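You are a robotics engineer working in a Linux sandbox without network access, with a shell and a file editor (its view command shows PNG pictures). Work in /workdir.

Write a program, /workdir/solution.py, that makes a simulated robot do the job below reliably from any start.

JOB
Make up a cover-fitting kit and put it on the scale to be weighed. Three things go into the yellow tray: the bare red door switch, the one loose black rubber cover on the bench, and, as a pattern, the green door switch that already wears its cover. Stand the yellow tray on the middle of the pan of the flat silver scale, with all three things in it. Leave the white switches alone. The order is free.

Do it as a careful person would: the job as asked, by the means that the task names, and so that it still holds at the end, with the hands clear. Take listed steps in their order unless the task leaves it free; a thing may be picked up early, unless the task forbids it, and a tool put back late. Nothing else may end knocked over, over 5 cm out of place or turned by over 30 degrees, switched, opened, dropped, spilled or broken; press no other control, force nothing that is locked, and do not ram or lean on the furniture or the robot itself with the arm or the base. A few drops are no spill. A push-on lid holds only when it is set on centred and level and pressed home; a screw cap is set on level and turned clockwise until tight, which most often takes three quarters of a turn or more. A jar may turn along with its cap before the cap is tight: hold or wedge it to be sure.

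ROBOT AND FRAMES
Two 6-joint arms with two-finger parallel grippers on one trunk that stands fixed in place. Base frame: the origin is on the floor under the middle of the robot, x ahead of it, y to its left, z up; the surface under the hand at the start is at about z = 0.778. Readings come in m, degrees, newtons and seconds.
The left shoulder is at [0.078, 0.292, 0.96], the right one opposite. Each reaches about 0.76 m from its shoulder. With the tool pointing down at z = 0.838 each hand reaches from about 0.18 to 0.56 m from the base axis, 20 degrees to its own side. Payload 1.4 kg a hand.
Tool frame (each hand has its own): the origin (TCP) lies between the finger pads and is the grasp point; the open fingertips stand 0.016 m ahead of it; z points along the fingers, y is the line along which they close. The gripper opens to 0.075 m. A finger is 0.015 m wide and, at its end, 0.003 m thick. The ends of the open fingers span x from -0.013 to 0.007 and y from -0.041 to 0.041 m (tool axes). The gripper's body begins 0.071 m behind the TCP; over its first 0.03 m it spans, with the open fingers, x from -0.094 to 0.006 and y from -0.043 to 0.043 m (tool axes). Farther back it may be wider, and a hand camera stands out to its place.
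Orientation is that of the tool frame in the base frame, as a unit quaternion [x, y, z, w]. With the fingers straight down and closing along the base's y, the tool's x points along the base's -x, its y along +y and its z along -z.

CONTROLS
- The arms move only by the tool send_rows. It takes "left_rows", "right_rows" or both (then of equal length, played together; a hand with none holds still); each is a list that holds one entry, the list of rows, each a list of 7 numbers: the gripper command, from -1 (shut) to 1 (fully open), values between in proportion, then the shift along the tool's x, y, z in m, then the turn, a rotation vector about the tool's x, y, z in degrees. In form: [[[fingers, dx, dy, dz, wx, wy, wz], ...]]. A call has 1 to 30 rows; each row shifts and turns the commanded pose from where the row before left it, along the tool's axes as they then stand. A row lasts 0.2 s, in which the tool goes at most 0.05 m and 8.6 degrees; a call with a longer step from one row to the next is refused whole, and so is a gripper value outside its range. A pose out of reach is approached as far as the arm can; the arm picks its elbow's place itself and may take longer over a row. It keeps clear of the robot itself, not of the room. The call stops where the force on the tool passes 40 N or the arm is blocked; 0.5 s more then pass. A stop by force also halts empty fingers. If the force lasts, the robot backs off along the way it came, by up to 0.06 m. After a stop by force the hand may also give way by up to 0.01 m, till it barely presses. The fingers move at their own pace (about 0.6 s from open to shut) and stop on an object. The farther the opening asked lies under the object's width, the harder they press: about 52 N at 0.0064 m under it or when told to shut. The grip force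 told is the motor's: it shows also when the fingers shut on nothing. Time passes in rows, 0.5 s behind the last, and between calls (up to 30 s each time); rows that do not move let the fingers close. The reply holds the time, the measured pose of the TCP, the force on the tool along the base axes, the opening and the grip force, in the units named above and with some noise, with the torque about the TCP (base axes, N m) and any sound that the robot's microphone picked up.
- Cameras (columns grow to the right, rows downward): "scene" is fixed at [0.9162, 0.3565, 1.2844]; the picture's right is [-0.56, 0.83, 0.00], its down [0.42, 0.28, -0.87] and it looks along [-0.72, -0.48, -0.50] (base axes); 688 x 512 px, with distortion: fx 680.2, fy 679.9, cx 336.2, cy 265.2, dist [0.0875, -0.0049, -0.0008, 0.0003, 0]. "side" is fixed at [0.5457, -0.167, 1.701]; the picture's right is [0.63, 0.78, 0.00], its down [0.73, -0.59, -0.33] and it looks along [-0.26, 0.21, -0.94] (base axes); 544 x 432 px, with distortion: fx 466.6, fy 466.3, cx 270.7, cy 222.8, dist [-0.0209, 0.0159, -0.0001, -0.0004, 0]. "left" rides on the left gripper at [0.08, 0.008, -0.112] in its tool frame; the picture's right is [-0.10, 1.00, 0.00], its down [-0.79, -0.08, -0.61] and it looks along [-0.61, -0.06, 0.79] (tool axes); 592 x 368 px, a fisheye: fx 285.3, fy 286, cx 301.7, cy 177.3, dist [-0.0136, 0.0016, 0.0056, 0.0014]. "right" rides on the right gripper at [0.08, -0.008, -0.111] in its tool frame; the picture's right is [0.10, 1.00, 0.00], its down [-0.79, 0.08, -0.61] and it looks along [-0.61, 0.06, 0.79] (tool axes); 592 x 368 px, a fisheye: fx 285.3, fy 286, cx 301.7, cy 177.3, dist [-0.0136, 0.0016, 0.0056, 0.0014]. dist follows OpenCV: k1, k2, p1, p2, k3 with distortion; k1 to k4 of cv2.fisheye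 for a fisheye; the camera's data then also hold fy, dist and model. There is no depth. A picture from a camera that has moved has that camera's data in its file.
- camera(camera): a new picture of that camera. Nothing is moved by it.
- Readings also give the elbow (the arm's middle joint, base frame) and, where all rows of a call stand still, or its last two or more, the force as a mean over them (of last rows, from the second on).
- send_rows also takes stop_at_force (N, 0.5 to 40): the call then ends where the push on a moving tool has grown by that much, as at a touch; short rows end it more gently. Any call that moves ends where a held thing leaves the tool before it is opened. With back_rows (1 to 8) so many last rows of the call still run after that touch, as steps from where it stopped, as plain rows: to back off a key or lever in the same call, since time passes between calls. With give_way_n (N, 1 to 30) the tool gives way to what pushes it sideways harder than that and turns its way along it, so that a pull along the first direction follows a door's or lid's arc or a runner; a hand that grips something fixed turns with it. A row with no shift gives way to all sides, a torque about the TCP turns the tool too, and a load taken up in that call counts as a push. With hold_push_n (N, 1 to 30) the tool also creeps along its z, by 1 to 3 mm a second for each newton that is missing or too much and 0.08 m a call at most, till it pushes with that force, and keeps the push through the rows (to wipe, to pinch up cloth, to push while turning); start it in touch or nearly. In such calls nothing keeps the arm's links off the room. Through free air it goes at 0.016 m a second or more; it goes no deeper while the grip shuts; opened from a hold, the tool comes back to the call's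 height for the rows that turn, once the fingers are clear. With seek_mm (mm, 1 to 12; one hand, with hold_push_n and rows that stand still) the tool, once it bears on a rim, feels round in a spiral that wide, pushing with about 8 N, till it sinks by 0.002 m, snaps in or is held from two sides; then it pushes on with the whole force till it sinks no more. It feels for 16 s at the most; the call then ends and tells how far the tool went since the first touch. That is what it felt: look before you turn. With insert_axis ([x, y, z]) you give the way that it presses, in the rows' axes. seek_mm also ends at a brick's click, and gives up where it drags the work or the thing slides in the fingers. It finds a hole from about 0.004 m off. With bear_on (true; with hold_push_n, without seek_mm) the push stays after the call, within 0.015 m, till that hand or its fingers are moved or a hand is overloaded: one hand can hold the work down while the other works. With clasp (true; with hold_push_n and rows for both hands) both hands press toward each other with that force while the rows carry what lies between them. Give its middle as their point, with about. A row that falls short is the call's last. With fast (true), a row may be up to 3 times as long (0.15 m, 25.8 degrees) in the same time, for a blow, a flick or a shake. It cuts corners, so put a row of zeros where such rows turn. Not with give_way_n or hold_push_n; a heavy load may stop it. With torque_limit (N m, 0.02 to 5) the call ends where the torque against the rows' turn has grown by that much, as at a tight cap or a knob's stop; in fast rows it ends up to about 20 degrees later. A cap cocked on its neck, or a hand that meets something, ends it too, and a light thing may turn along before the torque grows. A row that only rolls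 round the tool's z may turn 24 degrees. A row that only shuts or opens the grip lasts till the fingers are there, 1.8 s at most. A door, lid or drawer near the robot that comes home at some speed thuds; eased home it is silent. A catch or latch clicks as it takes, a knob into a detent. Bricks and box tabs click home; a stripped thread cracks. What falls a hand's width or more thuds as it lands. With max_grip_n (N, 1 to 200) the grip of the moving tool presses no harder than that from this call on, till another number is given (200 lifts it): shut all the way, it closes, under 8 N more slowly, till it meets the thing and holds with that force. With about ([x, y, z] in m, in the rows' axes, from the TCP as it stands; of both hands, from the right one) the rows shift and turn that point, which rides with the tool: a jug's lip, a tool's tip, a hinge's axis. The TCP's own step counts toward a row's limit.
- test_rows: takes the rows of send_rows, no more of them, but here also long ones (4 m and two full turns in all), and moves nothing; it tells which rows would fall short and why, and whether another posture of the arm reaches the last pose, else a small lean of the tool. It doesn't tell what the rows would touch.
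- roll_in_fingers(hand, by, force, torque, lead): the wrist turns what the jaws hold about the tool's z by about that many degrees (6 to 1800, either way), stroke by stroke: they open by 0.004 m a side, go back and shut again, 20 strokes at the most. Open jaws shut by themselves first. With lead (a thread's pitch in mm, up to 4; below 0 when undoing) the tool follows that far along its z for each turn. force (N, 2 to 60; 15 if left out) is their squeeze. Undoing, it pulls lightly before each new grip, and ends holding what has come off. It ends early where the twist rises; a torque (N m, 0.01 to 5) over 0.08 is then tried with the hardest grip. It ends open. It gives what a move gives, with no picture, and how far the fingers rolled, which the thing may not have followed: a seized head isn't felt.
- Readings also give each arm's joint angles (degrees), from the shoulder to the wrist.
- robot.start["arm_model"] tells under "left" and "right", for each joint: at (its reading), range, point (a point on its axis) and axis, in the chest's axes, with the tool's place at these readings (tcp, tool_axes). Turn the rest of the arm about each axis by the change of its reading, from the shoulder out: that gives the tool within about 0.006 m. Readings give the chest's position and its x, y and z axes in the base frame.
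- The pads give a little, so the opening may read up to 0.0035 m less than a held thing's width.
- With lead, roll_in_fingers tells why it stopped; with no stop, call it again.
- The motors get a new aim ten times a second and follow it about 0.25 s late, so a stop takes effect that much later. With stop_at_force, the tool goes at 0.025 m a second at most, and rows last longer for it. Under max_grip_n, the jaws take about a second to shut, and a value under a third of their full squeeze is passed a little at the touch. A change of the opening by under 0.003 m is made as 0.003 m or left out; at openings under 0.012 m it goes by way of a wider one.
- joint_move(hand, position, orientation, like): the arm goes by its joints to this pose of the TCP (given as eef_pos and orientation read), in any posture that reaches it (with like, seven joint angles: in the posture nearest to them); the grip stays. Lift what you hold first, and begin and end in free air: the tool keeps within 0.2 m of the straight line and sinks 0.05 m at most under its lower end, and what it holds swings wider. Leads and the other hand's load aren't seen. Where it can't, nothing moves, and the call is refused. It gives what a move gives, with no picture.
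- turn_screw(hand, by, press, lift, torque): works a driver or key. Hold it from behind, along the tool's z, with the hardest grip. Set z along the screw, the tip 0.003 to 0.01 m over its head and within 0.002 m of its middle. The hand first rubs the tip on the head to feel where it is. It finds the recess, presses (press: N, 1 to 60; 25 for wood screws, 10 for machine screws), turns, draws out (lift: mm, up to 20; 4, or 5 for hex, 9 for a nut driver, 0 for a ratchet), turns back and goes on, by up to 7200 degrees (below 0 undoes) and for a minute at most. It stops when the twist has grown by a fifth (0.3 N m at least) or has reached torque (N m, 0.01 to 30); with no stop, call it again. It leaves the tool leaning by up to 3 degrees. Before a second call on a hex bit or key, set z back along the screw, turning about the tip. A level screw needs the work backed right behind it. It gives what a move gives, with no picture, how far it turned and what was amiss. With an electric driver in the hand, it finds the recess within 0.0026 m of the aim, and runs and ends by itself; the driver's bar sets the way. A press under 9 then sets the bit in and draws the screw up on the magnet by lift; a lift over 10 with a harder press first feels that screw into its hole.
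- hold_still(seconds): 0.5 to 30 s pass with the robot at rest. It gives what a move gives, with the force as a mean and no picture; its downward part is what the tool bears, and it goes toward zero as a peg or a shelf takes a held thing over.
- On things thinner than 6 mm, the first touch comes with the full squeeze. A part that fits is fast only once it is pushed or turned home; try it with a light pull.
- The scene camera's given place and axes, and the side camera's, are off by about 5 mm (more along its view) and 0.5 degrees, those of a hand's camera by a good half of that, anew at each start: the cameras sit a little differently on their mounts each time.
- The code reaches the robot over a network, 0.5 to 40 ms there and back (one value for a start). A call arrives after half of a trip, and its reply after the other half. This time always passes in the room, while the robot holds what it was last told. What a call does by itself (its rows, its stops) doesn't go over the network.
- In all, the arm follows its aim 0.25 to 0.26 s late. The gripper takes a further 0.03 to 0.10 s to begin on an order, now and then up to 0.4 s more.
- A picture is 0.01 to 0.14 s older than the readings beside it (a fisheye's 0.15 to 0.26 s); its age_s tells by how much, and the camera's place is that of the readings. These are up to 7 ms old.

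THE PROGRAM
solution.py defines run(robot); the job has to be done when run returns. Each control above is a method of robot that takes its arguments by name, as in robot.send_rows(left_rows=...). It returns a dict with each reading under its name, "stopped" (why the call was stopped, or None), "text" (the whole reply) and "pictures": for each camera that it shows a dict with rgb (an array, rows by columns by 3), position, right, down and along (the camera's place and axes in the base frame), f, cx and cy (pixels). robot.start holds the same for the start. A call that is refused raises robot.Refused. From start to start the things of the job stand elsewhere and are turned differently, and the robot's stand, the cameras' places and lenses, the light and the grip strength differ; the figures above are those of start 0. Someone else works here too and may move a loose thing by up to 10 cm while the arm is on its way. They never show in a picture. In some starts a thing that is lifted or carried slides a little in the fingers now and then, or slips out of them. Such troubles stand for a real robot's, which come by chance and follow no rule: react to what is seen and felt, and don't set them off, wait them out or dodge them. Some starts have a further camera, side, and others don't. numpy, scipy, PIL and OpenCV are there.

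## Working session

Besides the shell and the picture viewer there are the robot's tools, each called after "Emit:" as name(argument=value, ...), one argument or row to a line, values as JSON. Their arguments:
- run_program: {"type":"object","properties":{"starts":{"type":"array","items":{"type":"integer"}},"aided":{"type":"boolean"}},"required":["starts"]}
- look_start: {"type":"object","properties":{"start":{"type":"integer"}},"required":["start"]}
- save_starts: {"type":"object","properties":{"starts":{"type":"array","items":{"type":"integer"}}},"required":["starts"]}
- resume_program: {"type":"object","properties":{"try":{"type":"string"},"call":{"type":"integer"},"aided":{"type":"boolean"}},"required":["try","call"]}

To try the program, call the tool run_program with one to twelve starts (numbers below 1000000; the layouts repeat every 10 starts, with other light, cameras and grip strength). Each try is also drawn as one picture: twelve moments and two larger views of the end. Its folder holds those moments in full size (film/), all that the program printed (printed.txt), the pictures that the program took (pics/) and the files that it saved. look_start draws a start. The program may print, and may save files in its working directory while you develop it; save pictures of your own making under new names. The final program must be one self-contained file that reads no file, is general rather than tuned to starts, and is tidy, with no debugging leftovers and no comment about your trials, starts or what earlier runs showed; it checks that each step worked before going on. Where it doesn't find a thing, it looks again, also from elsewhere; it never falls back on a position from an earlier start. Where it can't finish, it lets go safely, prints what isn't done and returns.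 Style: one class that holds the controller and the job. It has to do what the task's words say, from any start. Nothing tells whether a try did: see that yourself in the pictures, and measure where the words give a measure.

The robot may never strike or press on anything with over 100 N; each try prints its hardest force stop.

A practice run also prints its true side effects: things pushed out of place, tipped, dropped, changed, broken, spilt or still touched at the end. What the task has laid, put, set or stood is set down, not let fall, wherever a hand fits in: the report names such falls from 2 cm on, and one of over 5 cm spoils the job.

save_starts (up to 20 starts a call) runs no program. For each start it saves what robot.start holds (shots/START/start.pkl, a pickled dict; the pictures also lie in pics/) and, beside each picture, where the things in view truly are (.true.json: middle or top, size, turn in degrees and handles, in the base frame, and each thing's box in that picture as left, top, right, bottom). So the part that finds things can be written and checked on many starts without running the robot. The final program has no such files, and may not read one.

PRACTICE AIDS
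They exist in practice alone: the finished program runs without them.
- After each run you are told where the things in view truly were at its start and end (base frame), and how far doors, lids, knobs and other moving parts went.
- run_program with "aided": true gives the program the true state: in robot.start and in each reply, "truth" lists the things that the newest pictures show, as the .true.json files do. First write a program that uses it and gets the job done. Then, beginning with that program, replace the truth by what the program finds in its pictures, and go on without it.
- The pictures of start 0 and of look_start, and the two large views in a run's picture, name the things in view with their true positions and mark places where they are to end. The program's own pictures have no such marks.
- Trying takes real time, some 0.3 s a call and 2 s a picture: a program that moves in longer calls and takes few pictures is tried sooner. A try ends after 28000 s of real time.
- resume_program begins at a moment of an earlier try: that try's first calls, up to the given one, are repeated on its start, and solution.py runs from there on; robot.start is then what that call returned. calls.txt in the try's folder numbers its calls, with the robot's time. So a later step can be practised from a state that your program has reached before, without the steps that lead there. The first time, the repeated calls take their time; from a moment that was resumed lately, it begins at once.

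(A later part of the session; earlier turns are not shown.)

```bash
cd /workdir; cat src/c_see.py
```

```text
    # ------------------------------------------------------------------------ looking

    def photo(self, hand):
        picture = self.robot.camera(camera=hand)["pictures"][hand]
        view = SimpleNamespace(hand=hand, picture=picture, angles=self.joints(hand),
                               read=self.read_pose(hand), opening=self.reading[f"{hand}_opening"],
                               error=np.eye(4))
        return self.develop(view)

    def develop(self, view):
        """Works out where a picture was taken from and which colours it shows."""
        arm = self.arms[view.hand]
        view.camera = self.true_pose(view.hand, view.angles, view.read) @ arm.mount @ view.error
        view.clear = clear_pixels(view.picture, arm.mount, view.opening, 3)
        view.colours = colour_maps(view.picture["rgb"], arm.white)
        view.tray_rays = tray_edge_rays(view)
        return view

    def look_at(self, hand, xy, yaw, distance, tilt=-15, sideways=0):
        """A picture of a spot on the bench, as steeply from above as the arm can manage from the
        given tilt on; None if there is no such place."""
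        options = np.array(list(product(np.arange(tilt, 45, 4), (0.7, 0.8, 0.9, 1, 1.1, 1.2))))
        rotations = tool_rotation(yaw, options[:, 0], sideways)
        sight = np.array([-0.39, 0, 0.92])   # passes the fingers, high in the picture
        back = self.arms[hand].mount[:3, 3] + distance * options[:, 1:] * sight
        poses = make_pose(np.r_[xy, self.bench] - np.einsum("nij,nj->ni", rotations, back), rotations)
        lowest = transform(poses, hand_points(FULL_OPENING))[..., 2].min(1)
        usable = self.inverse(hand, poses)[1] & (lowest > self.bench + 0.09) & (poses[:, 0, 3] > 0.21)
        if not usable.any():
            return None
        self.use(hand)
        self.rise(hand)
        cost = options[:, 0] + 60 * np.abs(1 - options[:, 1])
        self.go(hand, poses[np.argmin(np.where(usable, cost, np.inf))], 0.03, straight=False, stride=0.04)
        return self.photo(hand)

    def tour(self, hand, stops):
        """Pictures from stops: (x and y from the middle, yaw, distance, tilt, sideways tilt), as
        for the left hand."""
        side = SIDES[hand]
        views = [self.look_at(hand, MIDDLE + (x, side * y), side * yaw, distance, tilt, side * sideways)
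                 for x, y, yaw, distance, tilt, sideways in stops]
        return [view for view in views if view]

    # ------------------------------------------------------------------------ calibration

    def finger_marks(self, hand, views):
        """The fingertips and the fingers' outer corners: tool points, their pixels, and which
        pixel coordinates tell something."""
        picture, mount = views[0].picture, self.arms[hand].mount
        backlit = np.percentile([view.picture["rgb"].max(2) for view in views], 75, axis=0)
        backlit = np.pad(backlit, 60, mode="edge").astype(np.uint8)
        points, pixels, told = [], [], []
        for side, is_tip in product((-1, 1), (True, False)):
            y, z = (0.0025, 0.016) if is_tip else (0.026, -0.062)
            point = np.array([FINGER_FRONT, side * (views[0].opening / 2 + y), z])
            pixel, centre = project(picture, mount, np.array([point, point * [1, 0, 1]]))
            outward = (0, -1) if is_tip else (np.sign(pixel[0] - centre[0]), 0)
            left, top = np.round(pixel).astype(int) - 30
            window = cv2.resize(backlit[top + 60:top + 120, left + 60:left + 120], None, fx=4, fy=4)
            dark = cv2.threshold(window, 0, 1, cv2.THRESH_BINARY_INV | cv2.THRESH_OTSU)[1]
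            _, labels, stats, _ = cv2.connectedComponentsWithStats(dark)
            finger = np.argwhere(labels == 1 + np.argmax(stats[1:, cv2.CC_STAT_AREA]))[:, ::-1]
            end = finger[finger @ outward >= (finger @ outward).max() - 3].mean(0)
            points.append(point)
            pixels.append((end + 0.5) / 4 - 0.5 + (left, top))
            told.append((True, is_tip))
        return np.array(points), np.array(pixels), np.array(told)

    def match_features(self, views):
        """Rays to the same spots of the room in pairs of views: both indices and both rays."""
        sift, matcher, found, matches = cv2.SIFT_create(contrastThreshold=0.02), cv2.BFMatcher(), [], []
        for view in views:
            mask = clear_pixels(view.picture, self.arms[view.hand].mount, view.opening, 14)
            keys, descriptors = sift.detectAndCompute(
                cv2.cvtColor(view.picture["rgb"], cv2.COLOR_RGB2GRAY), np.uint8(mask))
            pixels = np.array([key.pt for key in keys]).reshape(-1, 2) - 0.25
            found.append((pixel_rays(view.picture, pixels), descriptors))
        for (i, (rays_a, a)), (j, (rays_b, b)) in combinations(enumerate(found), 2):
            if min(len(rays_a), len(rays_b)) < 2:
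                continue
            back = [m.trainIdx for m in matcher.match(b, a)]
            pairs = [m for m, second in matcher.knnMatch(a, b, k=2)
                     if m.distance < 0.75 * second.distance and back[m.trainIdx] == m.queryIdx]
            matches += [(i, j, rays_a[m.queryIdx], rays_b[m.trainIdx])
                        for m in sorted(pairs, key=lambda m: m.distance)[:50]]
        return [np.array(column) for column in zip(*matches)]

    def bench_white(self, views):
        """The colour of the pale bench top in one camera."""
        grid = area_grid()[::4, ::4] + (0, 0, self.bench)
        colours = np.vstack([
            sample(view.picture["rgb"], pixels)[sample(view.clear, pixels) > 0.99].astype(float)
            for view in views for pixels in [project(view.picture, view.camera, grid)]])
        pale = colours[np.ptp(colours, axis=1) < 0.25 * colours.max(1)]
        level = pale.sum(1)
        return np.median(pale[(level >= np.percentile(level, 45)) & (level <= np.percentile(level, 85))], 0)

    def calibrate(self, views):
        """Finds the errors of the arms' joints, bases and cameras, and a small one of each view's
        own, with which all views agree about the room, the fingers and the tray. Tells whether
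        they do."""
        own = {hand: [k for k, view in enumerate(views) if view.hand == hand] for hand in SIDES}
        angles, reads = np.array([v.angles for v in views]), np.array([v.read for v in views])
        marks = {hand: self.finger_marks(hand, [views[k] for k in own[hand]]) for hand in SIDES}
        first, second, rays_a, rays_b = self.match_features(views)
        # The unknowns come in rows of six: each arm's offsets, base and mount, the tray, the views.
        sigma = np.array([[0.015, 0.025, 0.025, 0.05, 0.05, 0.07], [0.004] * 3 + [0.006] * 3,
                          [0.004] * 3 + [0.003] * 3] * 2 + [[1, 1, 0.0005, 0.008, 0.008, 1]]
                         + [[0.001] * 3 + [0.003] * 3] * len(views))

        def apply(x):
            rows = np.r_[x, np.zeros(sigma.size - len(x))].reshape(-1, 6)
            poses, cameras = make_pose(rows[:, :3], turn(rows[:, 3:])), np.empty_like(reads)
            for k, (hand, arm) in enumerate(self.arms.items()):
                shoulder = make_pose(arm.points[0])
                arm.offsets, arm.mount = rows[3 * k], arm.given_mount @ poses[3 * k + 2]
                arm.base = shoulder @ poses[3 * k + 1] @ np.linalg.inv(shoulder)
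                cameras[own[hand]] = self.true_pose(hand, angles[own[hand]], reads[own[hand]]) @ arm.mount
            return cameras @ poses[7:], poses[6], poses[7:]

        def misfits(x, owners, rays):
            cameras, tray, _ = apply(x)
            a = np.einsum("nij,nj->ni", cameras[first, :3, :3], rays_a)
            b = np.einsum("nij,nj->ni", cameras[second, :3, :3], rays_b)
            base = cameras[first, :3, 3] - cameras[second, :3, 3]
            normal_a, normal_b = np.cross(base, a), np.cross(base, b)
            room = 1000 * (normal_a * b).sum(1) / np.sqrt((normal_a ** 2 + normal_b ** 2).sum(1) + 1e-8)
            fingers = [(project(views[own[hand][0]].picture, self.arms[hand].mount, points) - pixels)[told]
                       for hand, (points, pixels, told) in marks.items()]
            outline = tray_misfit(tray, cameras[owners, :3, 3],
                                  np.einsum("nij,nj->ni", cameras[owners, :3, :3], rays))
            return np.concatenate([room, *fingers, outline])

        def solve(x, scales, seen=()):
            owners = np.array([k for k in seen for _ in views[k].tray_rays[::3]], int)
            rays = np.vstack([np.zeros((0, 3))] + [views[k].tray_rays[::3] for k in seen])
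            weights = np.r_[np.full(len(first), 0.1 if len(x) > 42 else len(views) / len(first)),
                            np.ones(12), np.full(len(owners), 0.1)]
            expected = np.where(np.arange(len(x)) // 6 == 6, x, 0)
            x = robust_fit(lambda x: misfits(x, owners, rays), x, sigma.flat[:len(x)], scales, weights, expected)
            for view, error in zip(views, apply(x)[2]):
                view.error = error
                self.develop(view)
            return x, np.mean(np.abs(misfits(x, owners, rays)[:len(first)]) < 4)

        x, _ = solve(np.zeros(42), (100, 60, 30, 15, 8, 6))
        for hand, arm in self.arms.items():
            arm.white = self.bench_white([views[k] for k in own[hand]])
        x, agreeing = solve(np.r_[x, np.zeros(6 * len(views))], (8, 5, 3, 3, 3))
        tray, seen = None, []
        for start in range(0, len(views) - 2, 3):   # the tray may have been moved on the way
            pose = self.fit_tray(views[start:start + 4])
            if pose is not None and lean(pose) < 4:
                agree = [k for k, view in enumerate(views) if self.tray_share(pose, [view], 15) > 0.6]
                if len(agree) > len(seen):
                    tray, seen = pose, agree
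        note('calibration', None if tray is None else tray[:3, 3], seen, agreeing)
        if len(seen) >= 3:
            if abs(tray[2, 3] - self.bench) > 0.015:
                self.bench = tray[2, 3]
            x[36:42] = *tray[:2, 3], self.bench + 0.001, 0, 0, heading(tray)
            x, agreeing = solve(x, (20, 10, 5, 3, 3), seen)
        return agreeing > 0.35

    # ------------------------------------------------------------------------ finding things

    @staticmethod
    def tray_rays(views):
        return (np.vstack([np.tile(v.camera[:3, 3], (len(v.tray_rays), 1)) for v in views]),
                np.vstack([v.tray_rays @ v.camera[:3, :3].T for v in views]))

    def tray_share(self, tray, views, limit=12):
        """The share of the outline seen in these views that a tray at this pose accounts for."""
        origins, rays = self.tray_rays(views)
        return np.mean(np.abs(tray_misfit(tray, origins, rays)) < limit) if len(rays) > 20 else 0.0

    def fit_tray(self, views, guess=None, loose=False):
        """The tray's pose from its outline, or None. It is taken to stand level, on the bench or on
        the scale or as high as the guess, unless the outline says otherwise or it is loose in a hand."""
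        origins, rays = self.tray_rays(views)
        if len(rays) < 30:
            return None
        every = slice(None, None, 1 + len(rays) // 500)
        origins, rays = origins[every], rays[every]

        def refine(start, sigma, scales):
            def moved(x):
                return make_pose(start[:3, 3] + x[:3], turn(x[3:]) @ start[:3, :3])
            return moved(robust_fit(lambda x: tray_misfit(moved(x), origins, rays), np.zeros(6), sigma,
                                    scales, min(0.02, 3 / len(rays))))

        hits = origins + rays * ((self.bench + 0.03 - origins[:, 2]) / rays[:, 2])[:, None]
        x, y = np.percentile(hits[:, :2], (5, 95), axis=0).mean(0)
        starts = [upright(x, y, self.bench + z, yaw)
                  for yaw, z in product(np.radians([0, 45, 90, 135]), (0, SCALE.height))]
        for starts in ([guess], starts)[guess is None:2 - loose]:
            fits = [refine(start, (0.1, 0.1, 1e-3, 1e-3, 1e-3, 1), (200, 100, 50, 25, 15, 10)) for start in starts]
            tray = max(fits, key=lambda pose: self.tray_share(pose, views))
            for give in (0.003, 0.02)[loose:]:
                fit = refine(tray, (0.05, 0.05, give, 4 * give, 4 * give, 0.3), (60, 30, 15, 10, 6, 5, 5, 5))
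                if self.tray_share(fit, views) > (0.65 if give < 0.01 else 0.5):
                    return fit
        return None

    def visible(self, view, points):
        """Pixels of a grid of points, and how far neither the hand nor the tray hides each."""
        pixels = project(view.picture, view.camera, points)
        clear = sample(view.clear, pixels)
        if self.tray is not None:
            near = footprint_distance(points, self.tray, TRAY) < 0.12
            rays = points[near] - view.camera[:3, 3]
            low = np.clip(points[near][:, 2].mean() - self.tray[2, 3], 0.012, 0.03) if near.any() else 0
            distances = wall_distances(self.tray, view.camera[:3, 3],
                                       rays / np.linalg.norm(rays, axis=-1, keepdims=True), low)[0]
            clear[near] *= (distances.min(-1) > 0.002) | (distances.max(-1) < -0.004)
        return pixels, clear

    def find_scale(self, views):
        """The scale's pose from the edges of its top, x away from its button, or None."""
        grid = area_grid() + (0, 0, self.bench + SCALE.height)
        edges, cover, shade = np.zeros(grid.shape[:2] + (2,), np.float32), np.zeros(grid.shape[:2], np.float32), 0
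        for view in views:
            pixels, clear = self.visible(view, grid)
            clear *= sample(view.colours["yellow"], pixels) < 0.1
            clear = cv2.erode(clear, np.ones((3, 3)))
            top = cv2.GaussianBlur(np.log(sample(view.picture["rgb"], pixels) + np.float32(20)), (0, 0), 0.7)
            along_x, along_y = np.gradient(top, axis=(0, 1))
            doubled = np.stack([(along_x ** 2 - along_y ** 2).sum(-1), 2 * (along_x * along_y).sum(-1)], -1)
            edges += doubled * (clear / (np.hypot(doubled[..., 0], doubled[..., 1]) + 0.006))[..., None]
            cover += clear
            light = top.mean(-1)
            shade = shade + clear * (cv2.blur(light, (17, 17)) - cv2.blur(light, (5, 5)))
        seen = np.minimum(cover, 1)
        edges, shade = edges / np.maximum(cover, 1)[..., None], shade / np.maximum(cover, 1)
        layers, middle = np.dstack([edges, seen]), grid[0, 0, :2]

        def cells(x, y, yaw, points):
            return ((points @ turn([0, 0, yaw])[:2, :2].T + (x, y) - middle) / CELL)[..., ::-1]

        def across(values, yaw):
            return values[..., 0] * np.cos(2 * yaw) + values[..., 1] * np.sin(2 * yaw)

        def merit(strengths, shares):
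            """All four sides have to show; a side that is mostly hidden counts as a faint one."""
            return np.prod((np.maximum(strengths, 0) + 0.03) / (np.asarray(shares) + 0.12), 0) ** 0.25

        straight = np.linspace(-1, 1, 40)[:, None] * (SCALE.half - SCALE.corner)
        sides = np.array([straight * (0, 1) + (sign * SCALE.half[0], 0) for sign in (-1, 1)]
                         + [straight * (1, 0) + (0, sign * SCALE.half[1]) for sign in (-1, 1)])

        def cost(x):
            values = sample(layers, cells(*x, sides)).mean(1)
            return -merit(across(values, x[2]) * (1, 1, -1, -1), values[:, 2])

        wide, guesses = cv2.GaussianBlur(layers, (0, 0), 1.0), []
        square = np.stack(np.meshgrid(*[np.arange(-0.45, 0.45, 2 * CELL)] * 2, indexing="ij"), -1)
        steps, lengths = np.round(SCALE.half / (2 * CELL)).astype(int), np.int32((SCALE.half - SCALE.corner) / CELL)
        for yaw in np.radians(np.arange(0, 180, 3)):
            turned = sample(wide, cells(*MIDDLE, yaw, square))
            ends, flanks = cv2.blur(turned, (lengths[1], 1)), cv2.blur(turned, (1, lengths[0]))
            values = np.array([np.roll(ends, steps[0], 0), np.roll(ends, -steps[0], 0),
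                               np.roll(flanks, steps[1], 1), np.roll(flanks, -steps[1], 1)])
            merits = merit(across(values, yaw) * np.reshape([1, 1, -1, -1], (4, 1, 1)), values[..., 2])
            best = np.unravel_index(np.argmax(merits), merits.shape)
            guesses.append((merits[best], *(MIDDLE + turn([0, 0, yaw])[:2, :2] @ square[best]), yaw))
        fits = [minimize(cost, x, method="Nelder-Mead", options={
            "initial_simplex": np.vstack([x, x + np.diag([0.003, 0.003, 0.03])]), "xatol": 2e-4, "fatol": 1e-3})
            for x in np.array(sorted(guesses)[-5:])[:, 1:]]
        best = min(fits, key=lambda fit: fit.fun)
        x, y, yaw = best.x
        button = sample(np.float32(shade), cells(x, y, yaw, np.array([[SCALE.button, -SCALE.button]])))[0]
        if -best.fun < 0.3 or button.max() < 0.1:
            return None
        return upright(x, y, self.bench, yaw + np.pi * np.argmax(button))

    def support(self, points):
        """Height of what a small thing at each of these places lies on."""
        heights = np.full(points.shape[:-1], self.bench)
        if self.scale is not None:
            heights[footprint_distance(points, self.scale, SCALE) < 0] += SCALE.height
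        if self.tray is not None:
            heights[footprint_distance(points, self.tray, TRAY) < 0] = self.tray[2, 3] + TRAY.floor
        return heights

    def blobs(self, views, colour):
        """Places on the bench where the views agree on a patch of this colour, of about a small
        thing's size."""
        grid = area_grid()
        grid[..., 2] = self.support(grid) + 0.008
        votes = off_bench = cover = 0
        for view in views:
            pixels, clear = self.visible(view, grid)
            votes, cover = votes + clear * sample(view.colours[colour], pixels), cover + clear
            off_bench = off_bench + clear * sample(view.colours["black"] + view.colours["green"], pixels)
        mask = np.uint8(votes > np.maximum(0.55 * cover, 0.7))
        for operation in (cv2.MORPH_CLOSE, cv2.MORPH_OPEN):
            mask = cv2.morphologyEx(mask, operation, np.ones((3, 3)))
        count, labels = cv2.connectedComponents(mask)
        places = []
        for patch in (np.uint8(labels == label) for label in range(1, count)):
            around = cv2.dilate(patch, np.ones((25, 25))) > cv2.dilate(patch, np.ones((9, 9)))
            if not 60e-6 < patch.sum() * CELL ** 2 < 4500e-6 or off_bench[around].sum() > 0.5 * cover[around].sum():
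                continue
            cells = np.argwhere(patch)
            centres = [cells.mean(0)]
            if np.ptp(cells @ np.linalg.svd(cells - centres[0], False)[2][0]) * CELL > 0.056 \
                    or len(cells) * CELL ** 2 > 1400e-6:   # may be two things side by side
                centres += list(cv2.kmeans(np.float32(cells), 2, None, (cv2.TERM_CRITERIA_MAX_ITER, 20, 0),
                                           3, cv2.KMEANS_PP_CENTERS)[2])
            places += [grid[tuple(np.round(centre).astype(int))] for centre in centres]
        return places

    def close_up(self, view, place, colours):
        """A square cut from a view, as if the camera had been aimed at the place."""
        size, pitch = 112, 0.0008
        origin = view.camera[:3, 3]
        distance = np.linalg.norm(place - origin)
        along = (place - origin) / distance
        right = np.cross(along, view.camera[:3, 1])
        right /= np.linalg.norm(right)
        axes = np.array([right, np.cross(along, right), along])
        offsets = (np.indices((size, size))[::-1].transpose(1, 2, 0) - (size - 1) / 2) * pitch
        pixels, clear = self.visible(view, place + offsets @ axes[:2])
        inner = slice(size // 4, -size // 4)
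        return SimpleNamespace(origin=origin, axes=axes, focal=distance / pitch, size=size, clear=clear,
                               worth=clear[inner, inner].mean() ** 4 * -along[2] / distance,
                               colours={c: sample(view.colours[c], pixels) for c in colours})

    def close_ups(self, views, place, colours):
        """The few that show a place best."""
        cuts = sorted((self.close_up(view, place, colours) for view in views), key=lambda cut: -cut.worth)
        return [cut for cut in cuts[:4] if cut.worth > 0.25 * cuts[0].worth]

    @staticmethod
    def draw(cut, parts, pose):
        """For each colour, where the parts of a thing at this pose show in a close-up."""
        colours = list(cut.colours)
        labels = np.zeros((cut.size, cut.size), np.uint8)
        rotation, shift = cut.axes @ pose[:3, :3], cut.axes @ (pose[:3, 3] - cut.origin)
        for colour, points in parts if rotation[:, 2] @ shift < 0 else parts[::-1]:
            local = points @ rotation.T + shift
            pixels = np.int32(16 * (cut.focal * local[:, :2] / local[:, 2:] + (cut.size - 1) / 2))
            cv2.fillConvexPoly(labels, cv2.convexHull(pixels), colours.index(colour) + 1 if colour else 0, shift=4)
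        return {colour: (labels == k + 1).astype(np.float32) for k, colour in enumerate(colours)}

    def fit_thing(self, model, views, place, before=None):
        """The resting pose near a place that best explains the views, and how well (0 to 1). Low
        poses are favoured, and so is the way it lay before."""
        colours = sorted({colour for colour, _ in model.parts if colour})
        cuts = self.close_ups(views, place, colours)
        if not cuts:
            return None, 0.0
        floor = float(self.support(place))
        for cut in cuts:
            cut.gains = {c: cut.clear * (cut.colours[c] + sum(cut.colours.values()) - 1) for c in colours}

        def resting(rest, x):
            rotation = turn([0, 0, x[2]]) @ rest
            position = np.r_[x[:2] - (rotation @ model.centre)[:2], floor - (model.points @ rotation[2]).min()]
            return make_pose(position, rotation)

        def favour(pose):
            same = before is not None and pose_gap(pose, before)[1] < 25
            return 1 + 0.1 * same - 8 * (pose[2, 3] + pose[2, :3] @ model.balance - floor)

        def rough(rest, yaw):
            pose = resting(rest, np.r_[place[:2], yaw])
            return favour(pose) * sum(
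                sum(cv2.matchTemplate(cut.gains[c], drawn[10:-10, 10:-10], cv2.TM_CCORR)
                    for c, drawn in self.draw(cut, model.parts, pose).items()).max() for cut in cuts)

        def cost(x, rest):
            pose = resting(rest, x)
            stray = 1e5 * max(0.0, np.hypot(*(x[:2] - place[:2])) - 0.018)
            return stray - sum(np.vdot(cut.gains[c], drawn) for cut in cuts
                               for c, drawn in self.draw(cut, model.parts, pose).items())

        guesses = sorted(product(model.rests, np.radians(np.arange(0, 360, 15))), key=lambda g: -rough(*g))
        fits = []
        for rest, yaw in guesses[:6]:
            x = np.r_[place[:2], yaw]
            fit = minimize(cost, x, args=(rest,), method="Nelder-Mead", options={
                "initial_simplex": np.vstack([x, x + np.diag([0.004, 0.004, 0.15])]), "maxfev": 90})
            fits.append((fit.fun * favour(resting(rest, fit.x)), resting(rest, fit.x)))
        pose = min(fits, key=lambda fit: fit[0])[1]
        overlap, shown = np.zeros((2, 2)), np.zeros(2)
        for cut in cuts:
            masks = self.draw(cut, model.parts, pose)
            whole = sum(masks.values())
            around = cv2.dilate(whole, np.ones((13, 13))) * cut.clear
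            shown += [(whole * cut.clear).sum(), whole.sum()]
            for k, pair in enumerate([(whole, np.minimum(sum(cut.colours.values()), 1)),
                                      (masks[model.colour], cut.colours[model.colour])]):
                overlap[k] += [(np.minimum(*pair) * around).sum(), (np.maximum(*pair) * around).sum()]
        outline, main = overlap[:, 0] / (overlap[:, 1] + 1)
        return pose, min(outline, main + 0.15) * min(1, 1.6 * shown[0] / (shown[1] + 1))

    def is_worn(self, views, cover):
        """Whether a cover at this pose sits on the green switch, or has a white one showing behind it."""
        for place in self.blobs(views, "green"):
            if np.hypot(*(place[:2] - cover[:2, 3])) < 0.04:
                pose, match = self.fit_thing(MODELS["green switch"], views, place)
                if match > 0.5 and pose_gap(pose @ make_pose((0, 0, 0.017)), cover)[0] < 0.016:
                    return True
        votes = []
        for cut in self.close_ups(views, cover[:3, 3], ("black", "pale")):
            beside = cv2.dilate(self.draw(cut, MODELS["rubber cover"].parts, cover)["black"], np.ones((9, 9))) > 0
            rim = cv2.erode(cut.clear, np.ones((5, 5)), borderValue=0) < 0.5
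            labels = cv2.connectedComponents(np.uint8(cut.colours["pale"] > 0.5))[1]
            patches = set(labels[beside]) - set(labels[rim]) - {0}
            votes.append(any((labels == patch).sum() > 60 for patch in patches))
        return 2 * sum(votes) >= len(votes)

    def find(self, name, views, within=np.inf):
        """The pose of a small thing in these views, anywhere or within a distance of where it was
        last seen; None if it isn't there."""
        model, before, found = MODELS[name], self.things.get(name), []
        for place in self.blobs(views, model.colour):
            if before is None or np.hypot(*(place[:2] - before[:2, 3])) < within:
                pose, match = self.fit_thing(model, views, place, before)
                unmoved = match > 0.5 and before is not None and pose_gap(pose, before)[0] < 0.012
                note("   fit", name, place, round(match, 2), unmoved, None if pose is None else (pose[:3, 3], round(np.degrees(heading(pose))), round(lean(pose))))
                if unmoved or match > 0.63:
                    found.append((match - 0.1 * (name == "rubber cover" and lean(pose) > 45), unmoved, pose))
        for _, unmoved, pose in sorted(found, key=lambda fit: -fit[0]):
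            if unmoved or name != "rubber cover" or not self.is_worn(views, pose):
                return pose
        return None
```

```bash
cd /workdir; cat src/d_job.py; cat dev_tail.py; cat build.py; cat nt.sh; cat off.py
```

```text
    # ------------------------------------------------------------------------ keeping track

    def in_tray(self, name):
        pose = self.things.get(name)
        if pose is None or self.tray is None:
            return False
        inside = footprint_distance(transform(pose, MODELS[name].points), self.tray, TRAY) < 0.003
        return inside.mean() > 0.9

    def pan(self):
        return self.scale @ make_pose((SCALE.pan, 0, SCALE.height))

    def tray_on_pan(self):
        if self.tray is None or self.scale is None:
            return False
        off = self.tray[:3, 3] - self.pan()[:3, 3]
        return np.hypot(*off[:2]) < CENTRED and abs(off[2]) < 0.008 and lean(self.tray) < 4

    def set_tray(self, pose):
        """Notes the tray's pose, and gives how far it lies from the last one. What is in it moves along."""
        if self.tray is None:
            self.tray = pose
            return np.inf
        if pose[:3, 0] @ self.tray[:3, 0] < 0:
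            pose = pose @ upright(0, 0, 0, np.pi)
        for name in filter(self.in_tray, MODELS):
            self.things[name] = pose @ np.linalg.inv(self.tray) @ self.things[name]
        corners = block(-TRAY.half[0], TRAY.half[0], TRAY.half[1], 0, TRAY.height)
        moved = np.linalg.norm((transform(pose, corners) - transform(self.tray, corners))[:, :2], axis=1).max()
        self.tray = pose
        return moved

    def take_stock(self, views, names, within=np.inf):
        """Updates the tray, the scale and the named things from new views."""
        tray = None
        for recent in (views[-4:], views, views[:4]):
            tray = self.fit_tray(recent, self.tray) if tray is None and recent else tray
        if tray is None:
            self.tray = None
        else:
            self.set_tray(tray)
        scale = self.find_scale(views)
        self.scale = self.scale if scale is None else scale
        for name in names:
            self.things[name] = self.find(name, views, within)
        note("stock", *[(k, None if p is None else (p[:3, 3], round(np.degrees(heading(p))), round(lean(p), 1))) for k, p in [("tray", tray), ("scale", scale), *self.things.items()]])

    def survey(self, stops, calibrate=False):
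        """Looks over the whole bench with both hands."""
        views = [view for hand in SIDES for view in self.tour(hand, stops)]
        if calibrate and not self.calibrate(views):
            views += [view for hand in SIDES for view in self.tour(hand, WIDE_SURVEY)]
            if not self.calibrate(views):
                raise RuntimeError("the hand cameras' views do not agree")
        self.take_stock(views, [name for name in MODELS if not self.in_tray(name)])
        ours = [pose[:2, 3] for pose in self.things.values() if pose is not None]
        self.clutter = [place for place in self.blobs(views, "black")
                        if all(np.hypot(*(place[:2] - xy)) > 0.03 for xy in ours)]

    def inspect(self):
        """Looks into the tray from several sides."""
        xy = (self.pan() if self.tray is None else self.tray)[:2, 3]
        hand = "left" if xy[1] > 0 else "right"
        radial = np.degrees(np.arctan2(*(xy - self.arms[hand].points[0, :2])[::-1]))
        views = [self.look_at(hand, xy + (ahead, 0), radial + swing, distance)
                 for ahead, swing, distance in ((-0.03, -50, 0.3), (0.03, 50, 0.3), (-0.02, 0, 0.36))]
        if not any(views):
            raise RuntimeError("the tray cannot be looked at")
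        self.take_stock([view for view in views if view], list(filter(self.in_tray, MODELS)), within=0.2)

    # ------------------------------------------------------------------------ planning

    def clearance(self, points, floor, without=()):
        """How far each set of points keeps from all that stands up from a floor of this height."""
        solids = [(upright(*place[:2], self.bench, 0), CLUTTER) for place in self.clutter]
        solids += [footprint(transform(pose, MODELS[name].points)) for name, pose in self.things.items()
                   if pose is not None and name not in without]
        solids += [(pose, shape) for name, pose, shape in (("scale", self.scale, SCALE), ("tray", self.tray, TRAY))
                   if pose is not None and name not in without]
        gaps = np.full(points.shape[:-2], 0.03)
        bounds = points[..., :2].reshape(-1, 2).T
        middle, spread = (bounds.max(1) + bounds.min(1)) / 2, np.hypot(*np.ptp(bounds, axis=1)) / 2
        for pose, shape in solids:
            if pose[2, 3] + shape.height > floor + 0.004 and footprint_distance(middle, pose, shape) < spread:
                beside = footprint_distance(points, pose, shape)
                if shape is TRAY:
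                    beside = np.abs(beside + 0.002) - 0.002
                above = (points - pose[:3, 3]) @ pose[:3, 2] - shape.height
                gaps = np.minimum(gaps, np.maximum(beside, above).min(-1))
        return gaps

    def reachable(self, hand, poses, back=0.0):
        """Which of these poses the hand reaches, both there and lifted or drawn back from there."""
        tips = transform(poses, hand_points(0))[..., 2].min(-1)
        angles, fine = self.inverse(hand, poses)
        for others in (raised(poses, self.bench + 0.07 - tips), poses @ make_pose((0, 0, -back))):
            fine &= self.inverse(hand, others, angles)[1]
        return fine

    @staticmethod
    def crowding(gaps, wanted=0.012):
        """The drawback of passing this close to something."""
        return np.where(gaps > 0.001, 10 * (1 - np.minimum(gaps / wanted, 1)) ** 2, np.inf)

    def grasps(self, name, hands):
        """Ways to take a small thing, the best first."""
        model, pose, found = MODELS[name], self.things[name], []
        floor = float(self.support(transform(pose, model.balance[None])[0]))
        options = np.array(list(product((0, 180), (-12, 0, 12), range(-20, 41, 5))))
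        for (axis, point, width, drawback), spare in product(model.grips, (0.026, 0.012)):
            line, opening = pose[:3, axis], min(FULL_OPENING, width + spare)
            if abs(line[2]) > 0.5:
                continue
            rotations = tool_rotation(np.degrees(np.arctan2(-line[0], line[1])) + options[:, 0] + options[:, 1],
                                      options[:, 2])
            poses = make_pose(transform(pose, np.array([point])) - rotations @ PAD, rotations)
            deeper = np.minimum(transform(poses, hand_points(opening))[..., 2].min(1) - floor, 0.006)
            poses[:, :3, 3] -= rotations[:, :, 2] * (deeper / rotations[:, 2, 2])[:, None]
            swept = np.vstack([hand_points(opening), hand_points(opening) - (0, 0, 0.03), hand_points(width)])
            costs = (drawback + 100 * (0.026 - spare) + np.abs(options[:, 1]) / 8 + ((options[:, 2] - 5) / 18) ** 2
                     + self.crowding(self.clearance(transform(poses, swept), floor, [name])))
            found += [SimpleNamespace(hand=hand, pose=poses[k], opening=opening, width=width, cost=costs[k])
                      for hand in hands for k in np.flatnonzero(self.reachable(hand, poses, 0.08) & (costs < np.inf))]
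        return sorted(found, key=lambda grasp: grasp.cost)

    def slots(self, name):
        """Places on the tray's floor, and for each how much of the room for other things it wastes."""
        slots = transform(self.tray, np.array(list(product(
            np.linspace(-0.06, 0.06, 16), np.linspace(-0.036, 0.036, 10), [TRAY.floor]))))
        others = [other for other in MODELS if other != name]
        free = -footprint_distance(slots, self.tray, TRAY)
        for other in filter(self.in_tray, others):
            free = np.minimum(free, footprint_distance(slots, *footprint(
                transform(self.things[other], MODELS[other].points))))
        left = np.clip(np.linalg.norm(slots[:, None] - slots, axis=-1) - 0.024, 0, np.maximum(free, 0))
        room = np.mean(left ** 4, axis=1) ** 0.25 * (not all(map(self.in_tray, others)))
        return slots[free > 0.015], 200 * (room.max() - room[free > 0.015])

    def placing(self, name, grasp, held):
        """Where the hand lets go of a thing that it holds like this, and the drawback of that."""
        thing, (slots, waste) = transform(held, MODELS[name].points), self.slots(name)
        points = np.vstack([hand_points(min(FULL_OPENING, grasp.width + 0.012)), thing[ConvexHull(thing).vertices]])
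        options = np.array(list(product(range(0, 360, 12), (-10, 0, 10))))
        rotations = (turn(np.outer(np.radians(options[:, 0]), [0, 0, 1])) @ grasp.pose[:3, :3]
                     @ turn(np.outer(np.radians(options[:, 1]), [0, 1, 0])))
        heights = rotations[:, 2] @ points.T
        poses = make_pose(slots[:, None] - rotations @ (thing.min(0) + thing.max(0)) / 2, rotations)
        poses[..., 2, 3] = slots[:, 2:] - heights.min(1)
        poses = poses.reshape(-1, 4, 4)
        low = (heights - heights.min(1, keepdims=True)).min(0) < TRAY.height + 0.012
        costs = (np.abs(options[:, 1]) / 10 + 3 * (rotations[:, 2, 2] > -0.76) + waste[:, None]).ravel() + self.crowding(
            self.clearance(transform(poses, points[low]), self.tray[2, 3] + TRAY.floor, [name]), 0.009)
        order = np.argsort(costs)[:np.isfinite(costs).sum()]
        for batch in np.array_split(order, 1 + len(order) // 150):
            fine = self.reachable(grasp.hand, poses[batch]) if len(batch) else []
            if any(fine):
                return poses[batch[np.argmax(fine)]], costs[batch[np.argmax(fine)]]
        return None, np.inf

    def plan_fetch(self, name, hands):
        """The best way to take a small thing with which it can also be set down in the tray."""
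        best, lowest, tried = None, np.inf, []
        for grasp in self.grasps(name, hands):
            if grasp.cost > lowest - 1 or len(tried) > (24 if best is None else 7):
                break
            if all(grasp.hand != other.hand or pose_gap(grasp.pose, other.pose)[1] > 14 for other in tried):
                tried.append(grasp)
                cost = grasp.cost + self.placing(name, grasp, np.linalg.inv(grasp.pose) @ self.things[name])[1]
                if cost < lowest:
                    best, lowest = grasp, cost
        return best

    def plan_tray(self, hands):
        """The best way to pinch a wall of the tray with which it can also be stood on the pan."""
        options = np.array(list(product(range(0, 360, 90), (0, 180), (-0.025, 0, 0.025), range(-10, 31, 5))))
        walls = make_pose(rotation=turn(np.outer(np.radians(options[:, 0]), [0, 0, 1])))
        rotations = tool_rotation(options[:, 1], options[:, 3])
        spots = np.c_[options[:, 2], np.where(options[:, 0] % 180, *TRAY.half) - 0.0015,
                      np.full(len(options), TRAY.height - 0.016)]
        grips = walls @ make_pose(spots - rotations @ PAD, rotations)
        poses, opening, found = self.tray @ grips, 0.03, []
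        costs = (60 * np.abs(options[:, 2]) + np.abs(options[:, 3]) / 15
                 + self.crowding(self.clearance(transform(poses, hand_points(opening)), self.bench, ["tray"])))
        for hand in hands:
            fine = self.reachable(hand, poses, 0.07) & (costs < np.inf)
            for end, skew in product((90, -90), (0, -12, 12, -24, 24)):
                goal = self.pan() @ upright(0, 0, 0, np.radians(end + skew))
                extra = abs(skew) / 8 + pose_gap(goal, self.tray)[1] / 60
                found += [SimpleNamespace(hand=hand, pose=poses[k], opening=opening, goal=goal, cost=costs[k] + extra)
                          for k in np.flatnonzero(fine)[self.reachable(hand, goal @ grips[fine])]] if fine.any() else []
        return min(found, key=lambda grasp: grasp.cost, default=None)

    # ------------------------------------------------------------------------ handling

    def approach(self, what, plan, look_again):
        """Brings the open fingers round a thing in stages, looking at it anew at each. plan gives
        a grasp for some hands; look_again tells from a view how far the thing lies from where it
        was thought to be."""
        hands = list(SIDES)
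        for _ in range(4):
            grasp = plan(hands) or plan(list(SIDES))
            if grasp is None:
                raise RuntimeError(f"there is no way to take the {what}")
            hand, hands = grasp.hand, [grasp.hand]
            note("grasp", what, hand, grasp.pose[:3, 3], grasp.pose[:3, 2], grasp.pose[:3, 1], round(grasp.cost, 1))
            self.use(hand)
            self.arms[hand].opening = FULL_OPENING
            over = grasp.pose @ make_pose((0, 0, -0.07))
            if pose_gap(self.pose(hand), over)[0] > 0.03 or pose_gap(self.pose(hand), over)[1] > 20:
                self.rise(hand)
                self.go(hand, self.lifted(hand, over), straight=False)
            self.go(hand, over, 0.005)
            grasp.pose, moved = look_again(self.photo(hand), grasp.pose)
            note("  moved", moved)
            if moved > 0.008:
                continue
            self.arms[hand].opening = grasp.opening
            self.go(hand, grasp.pose @ make_pose((0, 0, -0.035)), 0.002, stride=0.012)
            grasp.pose, moved = look_again(self.photo(hand), grasp.pose)
            note("  moved", moved)
            if moved > 0.008:
                continue
            if moved > 0.002:
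                self.go(hand, grasp.pose @ make_pose((0, 0, -0.035)), 0.002)
            left = self.lower(hand, grasp.pose)
            note("  left", left, (self.pose(hand) - grasp.pose)[:3, 3], self.reading[f"{hand}_ft_force"])
            if left > 0.004:
                raise RuntimeError(f"the fingers met something on their way down to the {what}")
            return grasp
        raise RuntimeError(f"the {what} does not stay in one place")

    def lifted(self, hand, pose):
        """A pose at travelling height, as nearly over this one as the hand can get."""
        high = raised(pose, max(0.0, self.bench + CARRY_HEIGHT - transform(pose, hand_points(0))[:, 2].min()))
        inward = (self.arms[hand].points[0] - pose[:3, 3]) * [1, 1, 0]
        options = make_pose(np.outer(np.arange(0, 0.3, 0.01), inward)) @ high
        return options[np.argmax(self.inverse(hand, options)[1])]

    def release(self, hand):
        """Opens the fingers just enough and draws the hand up."""
        self.grip(hand, min(FULL_OPENING, self.reading[f"{hand}_opening"] + 0.014))
        self.load = None
        self.rise(hand)
        self.arms[hand].opening = FULL_OPENING

    def look_at_tray(self, view):
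        """Refits the standing tray in one view, and gives how far it has moved."""
        tray = self.fit_tray([view], self.tray)
        if tray is None:
            raise RuntimeError("the tray is not where it was")
        return self.set_tray(tray)

    def move_tray(self):
        def look_again(view, pose):
            before = self.tray
            moved = self.look_at_tray(view)
            return self.tray @ np.linalg.inv(before) @ pose, moved

        def follow():
            """The tray's pose in the hand, from a new picture."""
            expected = self.pose(hand) @ held
            seen = self.fit_tray([self.photo(hand)], expected, loose=True)
            note("  in hand", None if seen is None else ((seen - expected)[:3, 3], np.degrees(turn_vector(seen[:3, :3] @ expected[:3, :3].T))))
            if seen is None or seen[2, 3] < expected[2, 3] - 0.022:
                raise RuntimeError("the tray is not in the hand")
            self.set_tray(seen)
            return np.linalg.inv(self.pose(hand)) @ self.tray

        grasp = self.approach("tray", self.plan_tray, look_again)
        hand, height = grasp.hand, 0.024
        held = np.linalg.inv(grasp.pose) @ self.tray
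        self.load = grasp
        note("  shut", self.grip(hand, 0, max_grip_n=FIRM_GRIP))
        lift = max(grasp.goal[2, 3], self.tray[2, 3]) + height - self.tray[2, 3]
        self.go(hand, raised(grasp.pose, lift), 0.006, stride=0.012)
        held = follow()
        self.go(hand, raised(upright(*self.tray[:2, 3], grasp.goal[2, 3], heading(self.tray)), height)
                @ np.linalg.inv(held), 0.006)
        for _ in range(3):
            self.go(hand, raised(grasp.goal, height) @ np.linalg.inv(held), 0.003)
            held = follow()
            if pose_gap(self.tray, raised(grasp.goal, height))[0] < 0.004:
                break
        left = self.lower(hand, raised(grasp.goal, -0.002) @ np.linalg.inv(held))
        note("  left", left, self.reading[f"{hand}_ft_force"])
        self.set_tray(self.pose(hand) @ held)
        self.release(hand)

    def fetch(self, name):
        def look_again(view, pose):
            before, model = self.things[name], MODELS[name]
            seen = self.find(name, [view], 0.035)
            self.things[name] = seen = self.find(name, [view], 0.15) if seen is None else seen
            if seen is None:
                raise RuntimeError(f"the {name} is not where it was")
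            moved = np.linalg.norm(transform(seen, model.points) - transform(before, model.points), axis=1).max()
            return seen @ np.linalg.inv(before) @ pose, moved

        grasp = self.approach(name, lambda hands: self.plan_fetch(name, hands), look_again)
        hand = grasp.hand
        held = np.linalg.inv(self.pose(hand)) @ self.things[name]
        self.load, self.things[name] = grasp, None
        opening = self.grip(hand, 0, max_grip_n=SOFT_GRIP)
        note("  shut", opening, self.reading[f"{hand}_grip_force"])
        grasp.width = opening + 0.002
        if not self.rise(hand, CARRY_HEIGHT) or not self.holds(hand):
            raise RuntimeError(f"the {name} did not come up with the fingers")
        for _ in range(4):
            goal = self.placing(name, grasp, held)[0]
            if goal is None:
                raise RuntimeError(f"there is no room for the {name} in the tray")
            note("  place", goal[:3, 3], goal[:3, 2], goal[:3, 1])
            self.go(hand, self.lifted(hand, goal), 0.005, straight=False)
            before = self.tray
            moved = self.look_at_tray(self.photo(hand))
            note("  tray moved", moved, self.reading[f"{hand}_opening"])
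            if moved < 0.008:
                break
        goal = upright(*(self.tray - before)[:2, 3], 0, 0) @ goal
        self.go(hand, raised(goal, 0.052), 0.003, stride=0.012)
        left = self.lower(hand, goal)
        note("  left", left, (self.pose(hand) - goal)[:3, 3], self.reading[f"{hand}_ft_force"], self.reading[f"{hand}_opening"])
        if left > 0.015 or not self.holds(hand):
            raise RuntimeError(f"the {name} did not get down to the tray's floor")
        self.things[name] = self.pose(hand) @ held
        self.release(hand)

    def holds(self, hand):
        """Whether the shut fingers have a small thing between them."""
        return self.reading[f"{hand}_opening"] > 0.002

    def let_go(self):
        """Puts back whatever is in the hand and draws the hand clear."""
        hand, grasp = self.active, self.load
        if grasp is not None and (self.holds(hand) or hasattr(grasp, "goal")):
            try:
                self.rise(hand, CARRY_HEIGHT)
                self.go(hand, self.lifted(hand, grasp.pose), straight=False)
                self.lower(hand, grasp.pose)
            except RuntimeError as error:
                print(f"While putting back: {error}.")
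                pose = self.pose(hand)
                self.lower(hand, raised(pose, grasp.pose[2, 3] - pose[2, 3]))
        if grasp is not None:
            self.release(hand)
        elif hand is not None:
            self.rise(hand)

    # ------------------------------------------------------------------------ the job

    def undone(self):
        return ["tray"] * (not self.tray_on_pan()) + [name for name in MODELS if not self.in_tray(name)]

    def step(self, part, failures):
        """Tries one part of the job, after looking for whatever it needs that is lost."""
        def lost():
            return self.tray is None or (self.scale if part == "tray" else self.things.get(part)) is None

        for stops in (SURVEY, WIDE_SURVEY):
            if lost() or (failures and stops is SURVEY):
                self.survey(stops)
        if lost():
            raise RuntimeError("not everything for it was found")
        if part in self.undone():
            self.move_tray() if part == "tray" else self.fetch(part)
        self.inspect()

    def work(self):
        self.survey(SURVEY, calibrate=True)
        attempts = dict.fromkeys(["tray", *MODELS], 0)
        failures = attempts.copy()
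        while parts := [part for part in self.undone() if attempts[part] < 6]:
            part = min(parts, key=lambda part: failures[part] // 2)
            attempts[part] += 1
            try:
                self.step(part, failures[part])
            except (RuntimeError, self.robot.Refused) as error:
                print(f"Setback with the {part}: {error}.")
                note(f"Setback with the {part}: {error}.")
                failures[part] += 1
                self.let_go()

    def run(self):
        for action in (self.work, self.let_go, lambda: self.park("left"), lambda: self.park("right")):
            try:
                action()
            except (RuntimeError, self.robot.Refused) as error:
                print(f"Stopped: {error}.")
        for part in self.undone():
            print("Not done: the tray is not on the middle of the pan." if part == "tray"
                  else f"Not done: the {part} is not in the tray.")
        if not self.undone():
            print("The tray stands on the middle of the pan with all three things in it.")


def run(robot):
    KitJob(robot).run()


# ---- development harness
import pickle, time, traceback
class Recorder:
    def __init__(s, robot):
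        s.robot, s.start, s.Refused, s.log = robot, robot.start, robot.Refused, []
    def __getattr__(s, name):
        def call(**kw):
            r = getattr(s.robot, name)(**kw)
            s.log.append((name, kw, r))
            return r
        return call
_notes = open("notes.txt", "w")
def note(*a):
    print(f"[{len(REC.log)}]", *a, file=_notes, flush=True)
main = globals().get('main', run)
def run(robot):
    global REC
    np.set_printoptions(precision=3, suppress=True, linewidth=200)
    REC = Recorder(robot)
    try:
        main(REC)
    except Exception:
        note(traceback.format_exc()); print(traceback.format_exc()[-600:])
    finally:
        pickle.dump(dict(start=robot.start, log=REC.log), open("log.pkl", "wb"))
import sys,os
src=''.join(open('/workdir/src/'+f).read() for f in sorted(os.listdir('/workdir/src')) if f[0] in 'abcd' and f.endswith('.py'))
for f in sys.argv[1:]: src+=open(f).read()
open('/workdir/solution.py','w').write(src)
#!/bin/bash
# compact notes of a run
f=$(ls -d /workdir/runs/$1* | tail -1)
sed -e 's/array(//g; s/np.float64(\([^)]*\))/\1/g; s/\])/]/g; s/  */ /g; s/\([0-9]\.[0-9]\{4\}\)[0-9]*/\1/g' $f/notes.txt | cut -c1-${2:-260}
import sys,time,pickle,types,os
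import numpy as np,cv2
np.set_printoptions(precision=3,suppress=True,linewidth=200)
def core():
    src=''.join(open('/workdir/src/'+f).read() for f in sorted(os.listdir('/workdir/src')) if f[0] in 'abcd' and f.endswith('.py'))
    m=types.ModuleType('core');open('/workdir/v/core.py','w').write(src);exec(compile(src,'/workdir/v/core.py','exec'),m.__dict__);return m
K=core();K.note=lambda *a:None
def job(run):
    D=pickle.load(open(f'/workdir/runs/{run}/log.pkl','rb'))
    j=K.KitJob(types.SimpleNamespace(start=D['start']));return j,D
def view(j,l):
    j.reading=l['last'];h=l['cam']
    v=types.SimpleNamespace(hand=h,picture=l['pic'],angles=j.joints(h),read=j.read_pose(h),opening=l['last'][h+'_opening'],error=np.eye(4),truth=l.get('truth'),tag=l.get('tag'))
    return j.develop(v)
NAMES={'green switch':'green master switch','red switch':'red master switch','rubber cover':'new rubber cover'}
def tr(v,name):
    for t in v.truth or []:
        if t['name']==name: return t
def load(run):
    """job and all views of a recorded run (uncalibrated)"""
    import glob
    D=pickle.load(open(sorted(glob.glob(f'/workdir/runs/{run}*/log.pkl'))[-1] if '_' not in run else f'/workdir/runs/{run}/log.pkl','rb'))
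    j=K.KitJob(types.SimpleNamespace(start=D['start']));V=[];last=D['start']
    for k,(n,kw,r) in enumerate(D['log']):
        if n=='camera':
            if kw['camera'] in K.SIDES:
                j.reading=last;h=kw['camera']
                V.append(types.SimpleNamespace(hand=h,picture=r['pictures'][h],angles=j.joints(h),read=j.read_pose(h),opening=last[h+'_opening'],error=np.eye(4),truth=r.get('truth'),call=k+1))
        else: last=r
    return j,V,D
def calib(run,n=None):
    j,V,D=load(run);f=f'/workdir/v/c_{run}.pkl'
    if os.path.exists(f):
        j.arms,j.bench,E=pickle.load(open(f,'rb'))
        for v,e in zip(V,E):v.error=e
    else:
        j.calibrate([j.develop(v) for v in V[:n]]);pickle.dump((j.arms,j.bench,[v.error for v in V[:n]]),open(f,'wb'))
    return j,[j.develop(v) for v in V],D
def crop(j,v,place,model=None,pose=None,size=200,pitch=.0004):
    o=v.camera[:3,3];d=np.linalg.norm(place-o);al=(place-o)/d;ri=np.cross(v.camera[:3,1],al);ri/=np.linalg.norm(ri);ax=np.array([ri,np.cross(al,ri),al])
    off=(np.indices((size,size))[::-1].transpose(1,2,0)-(size-1)/2)*pitch
    im=cv2.remap(v.picture['rgb'],K.project(v.picture,v.camera,place+off@ax[:2]).astype(np.float32),None,cv2.INTER_CUBIC)
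    if pose is not None:
        for c,p in model.parts:
            l=(K.transform(pose,p)-o)@ax.T;px=np.int32(16*(d/pitch*l[:,:2]/l[:,2:]+(size-1)/2))
            cv2.polylines(im,[cv2.convexHull(px)],True,{'black':(255,255,0),None:(255,0,255)}.get(c,(0,255,255)),1,cv2.LINE_AA,4)
    return im
def best_views(j,V,place,n):
    return sorted(V,key=lambda v:-j.close_up(v,place,()).worth)[:n]
```

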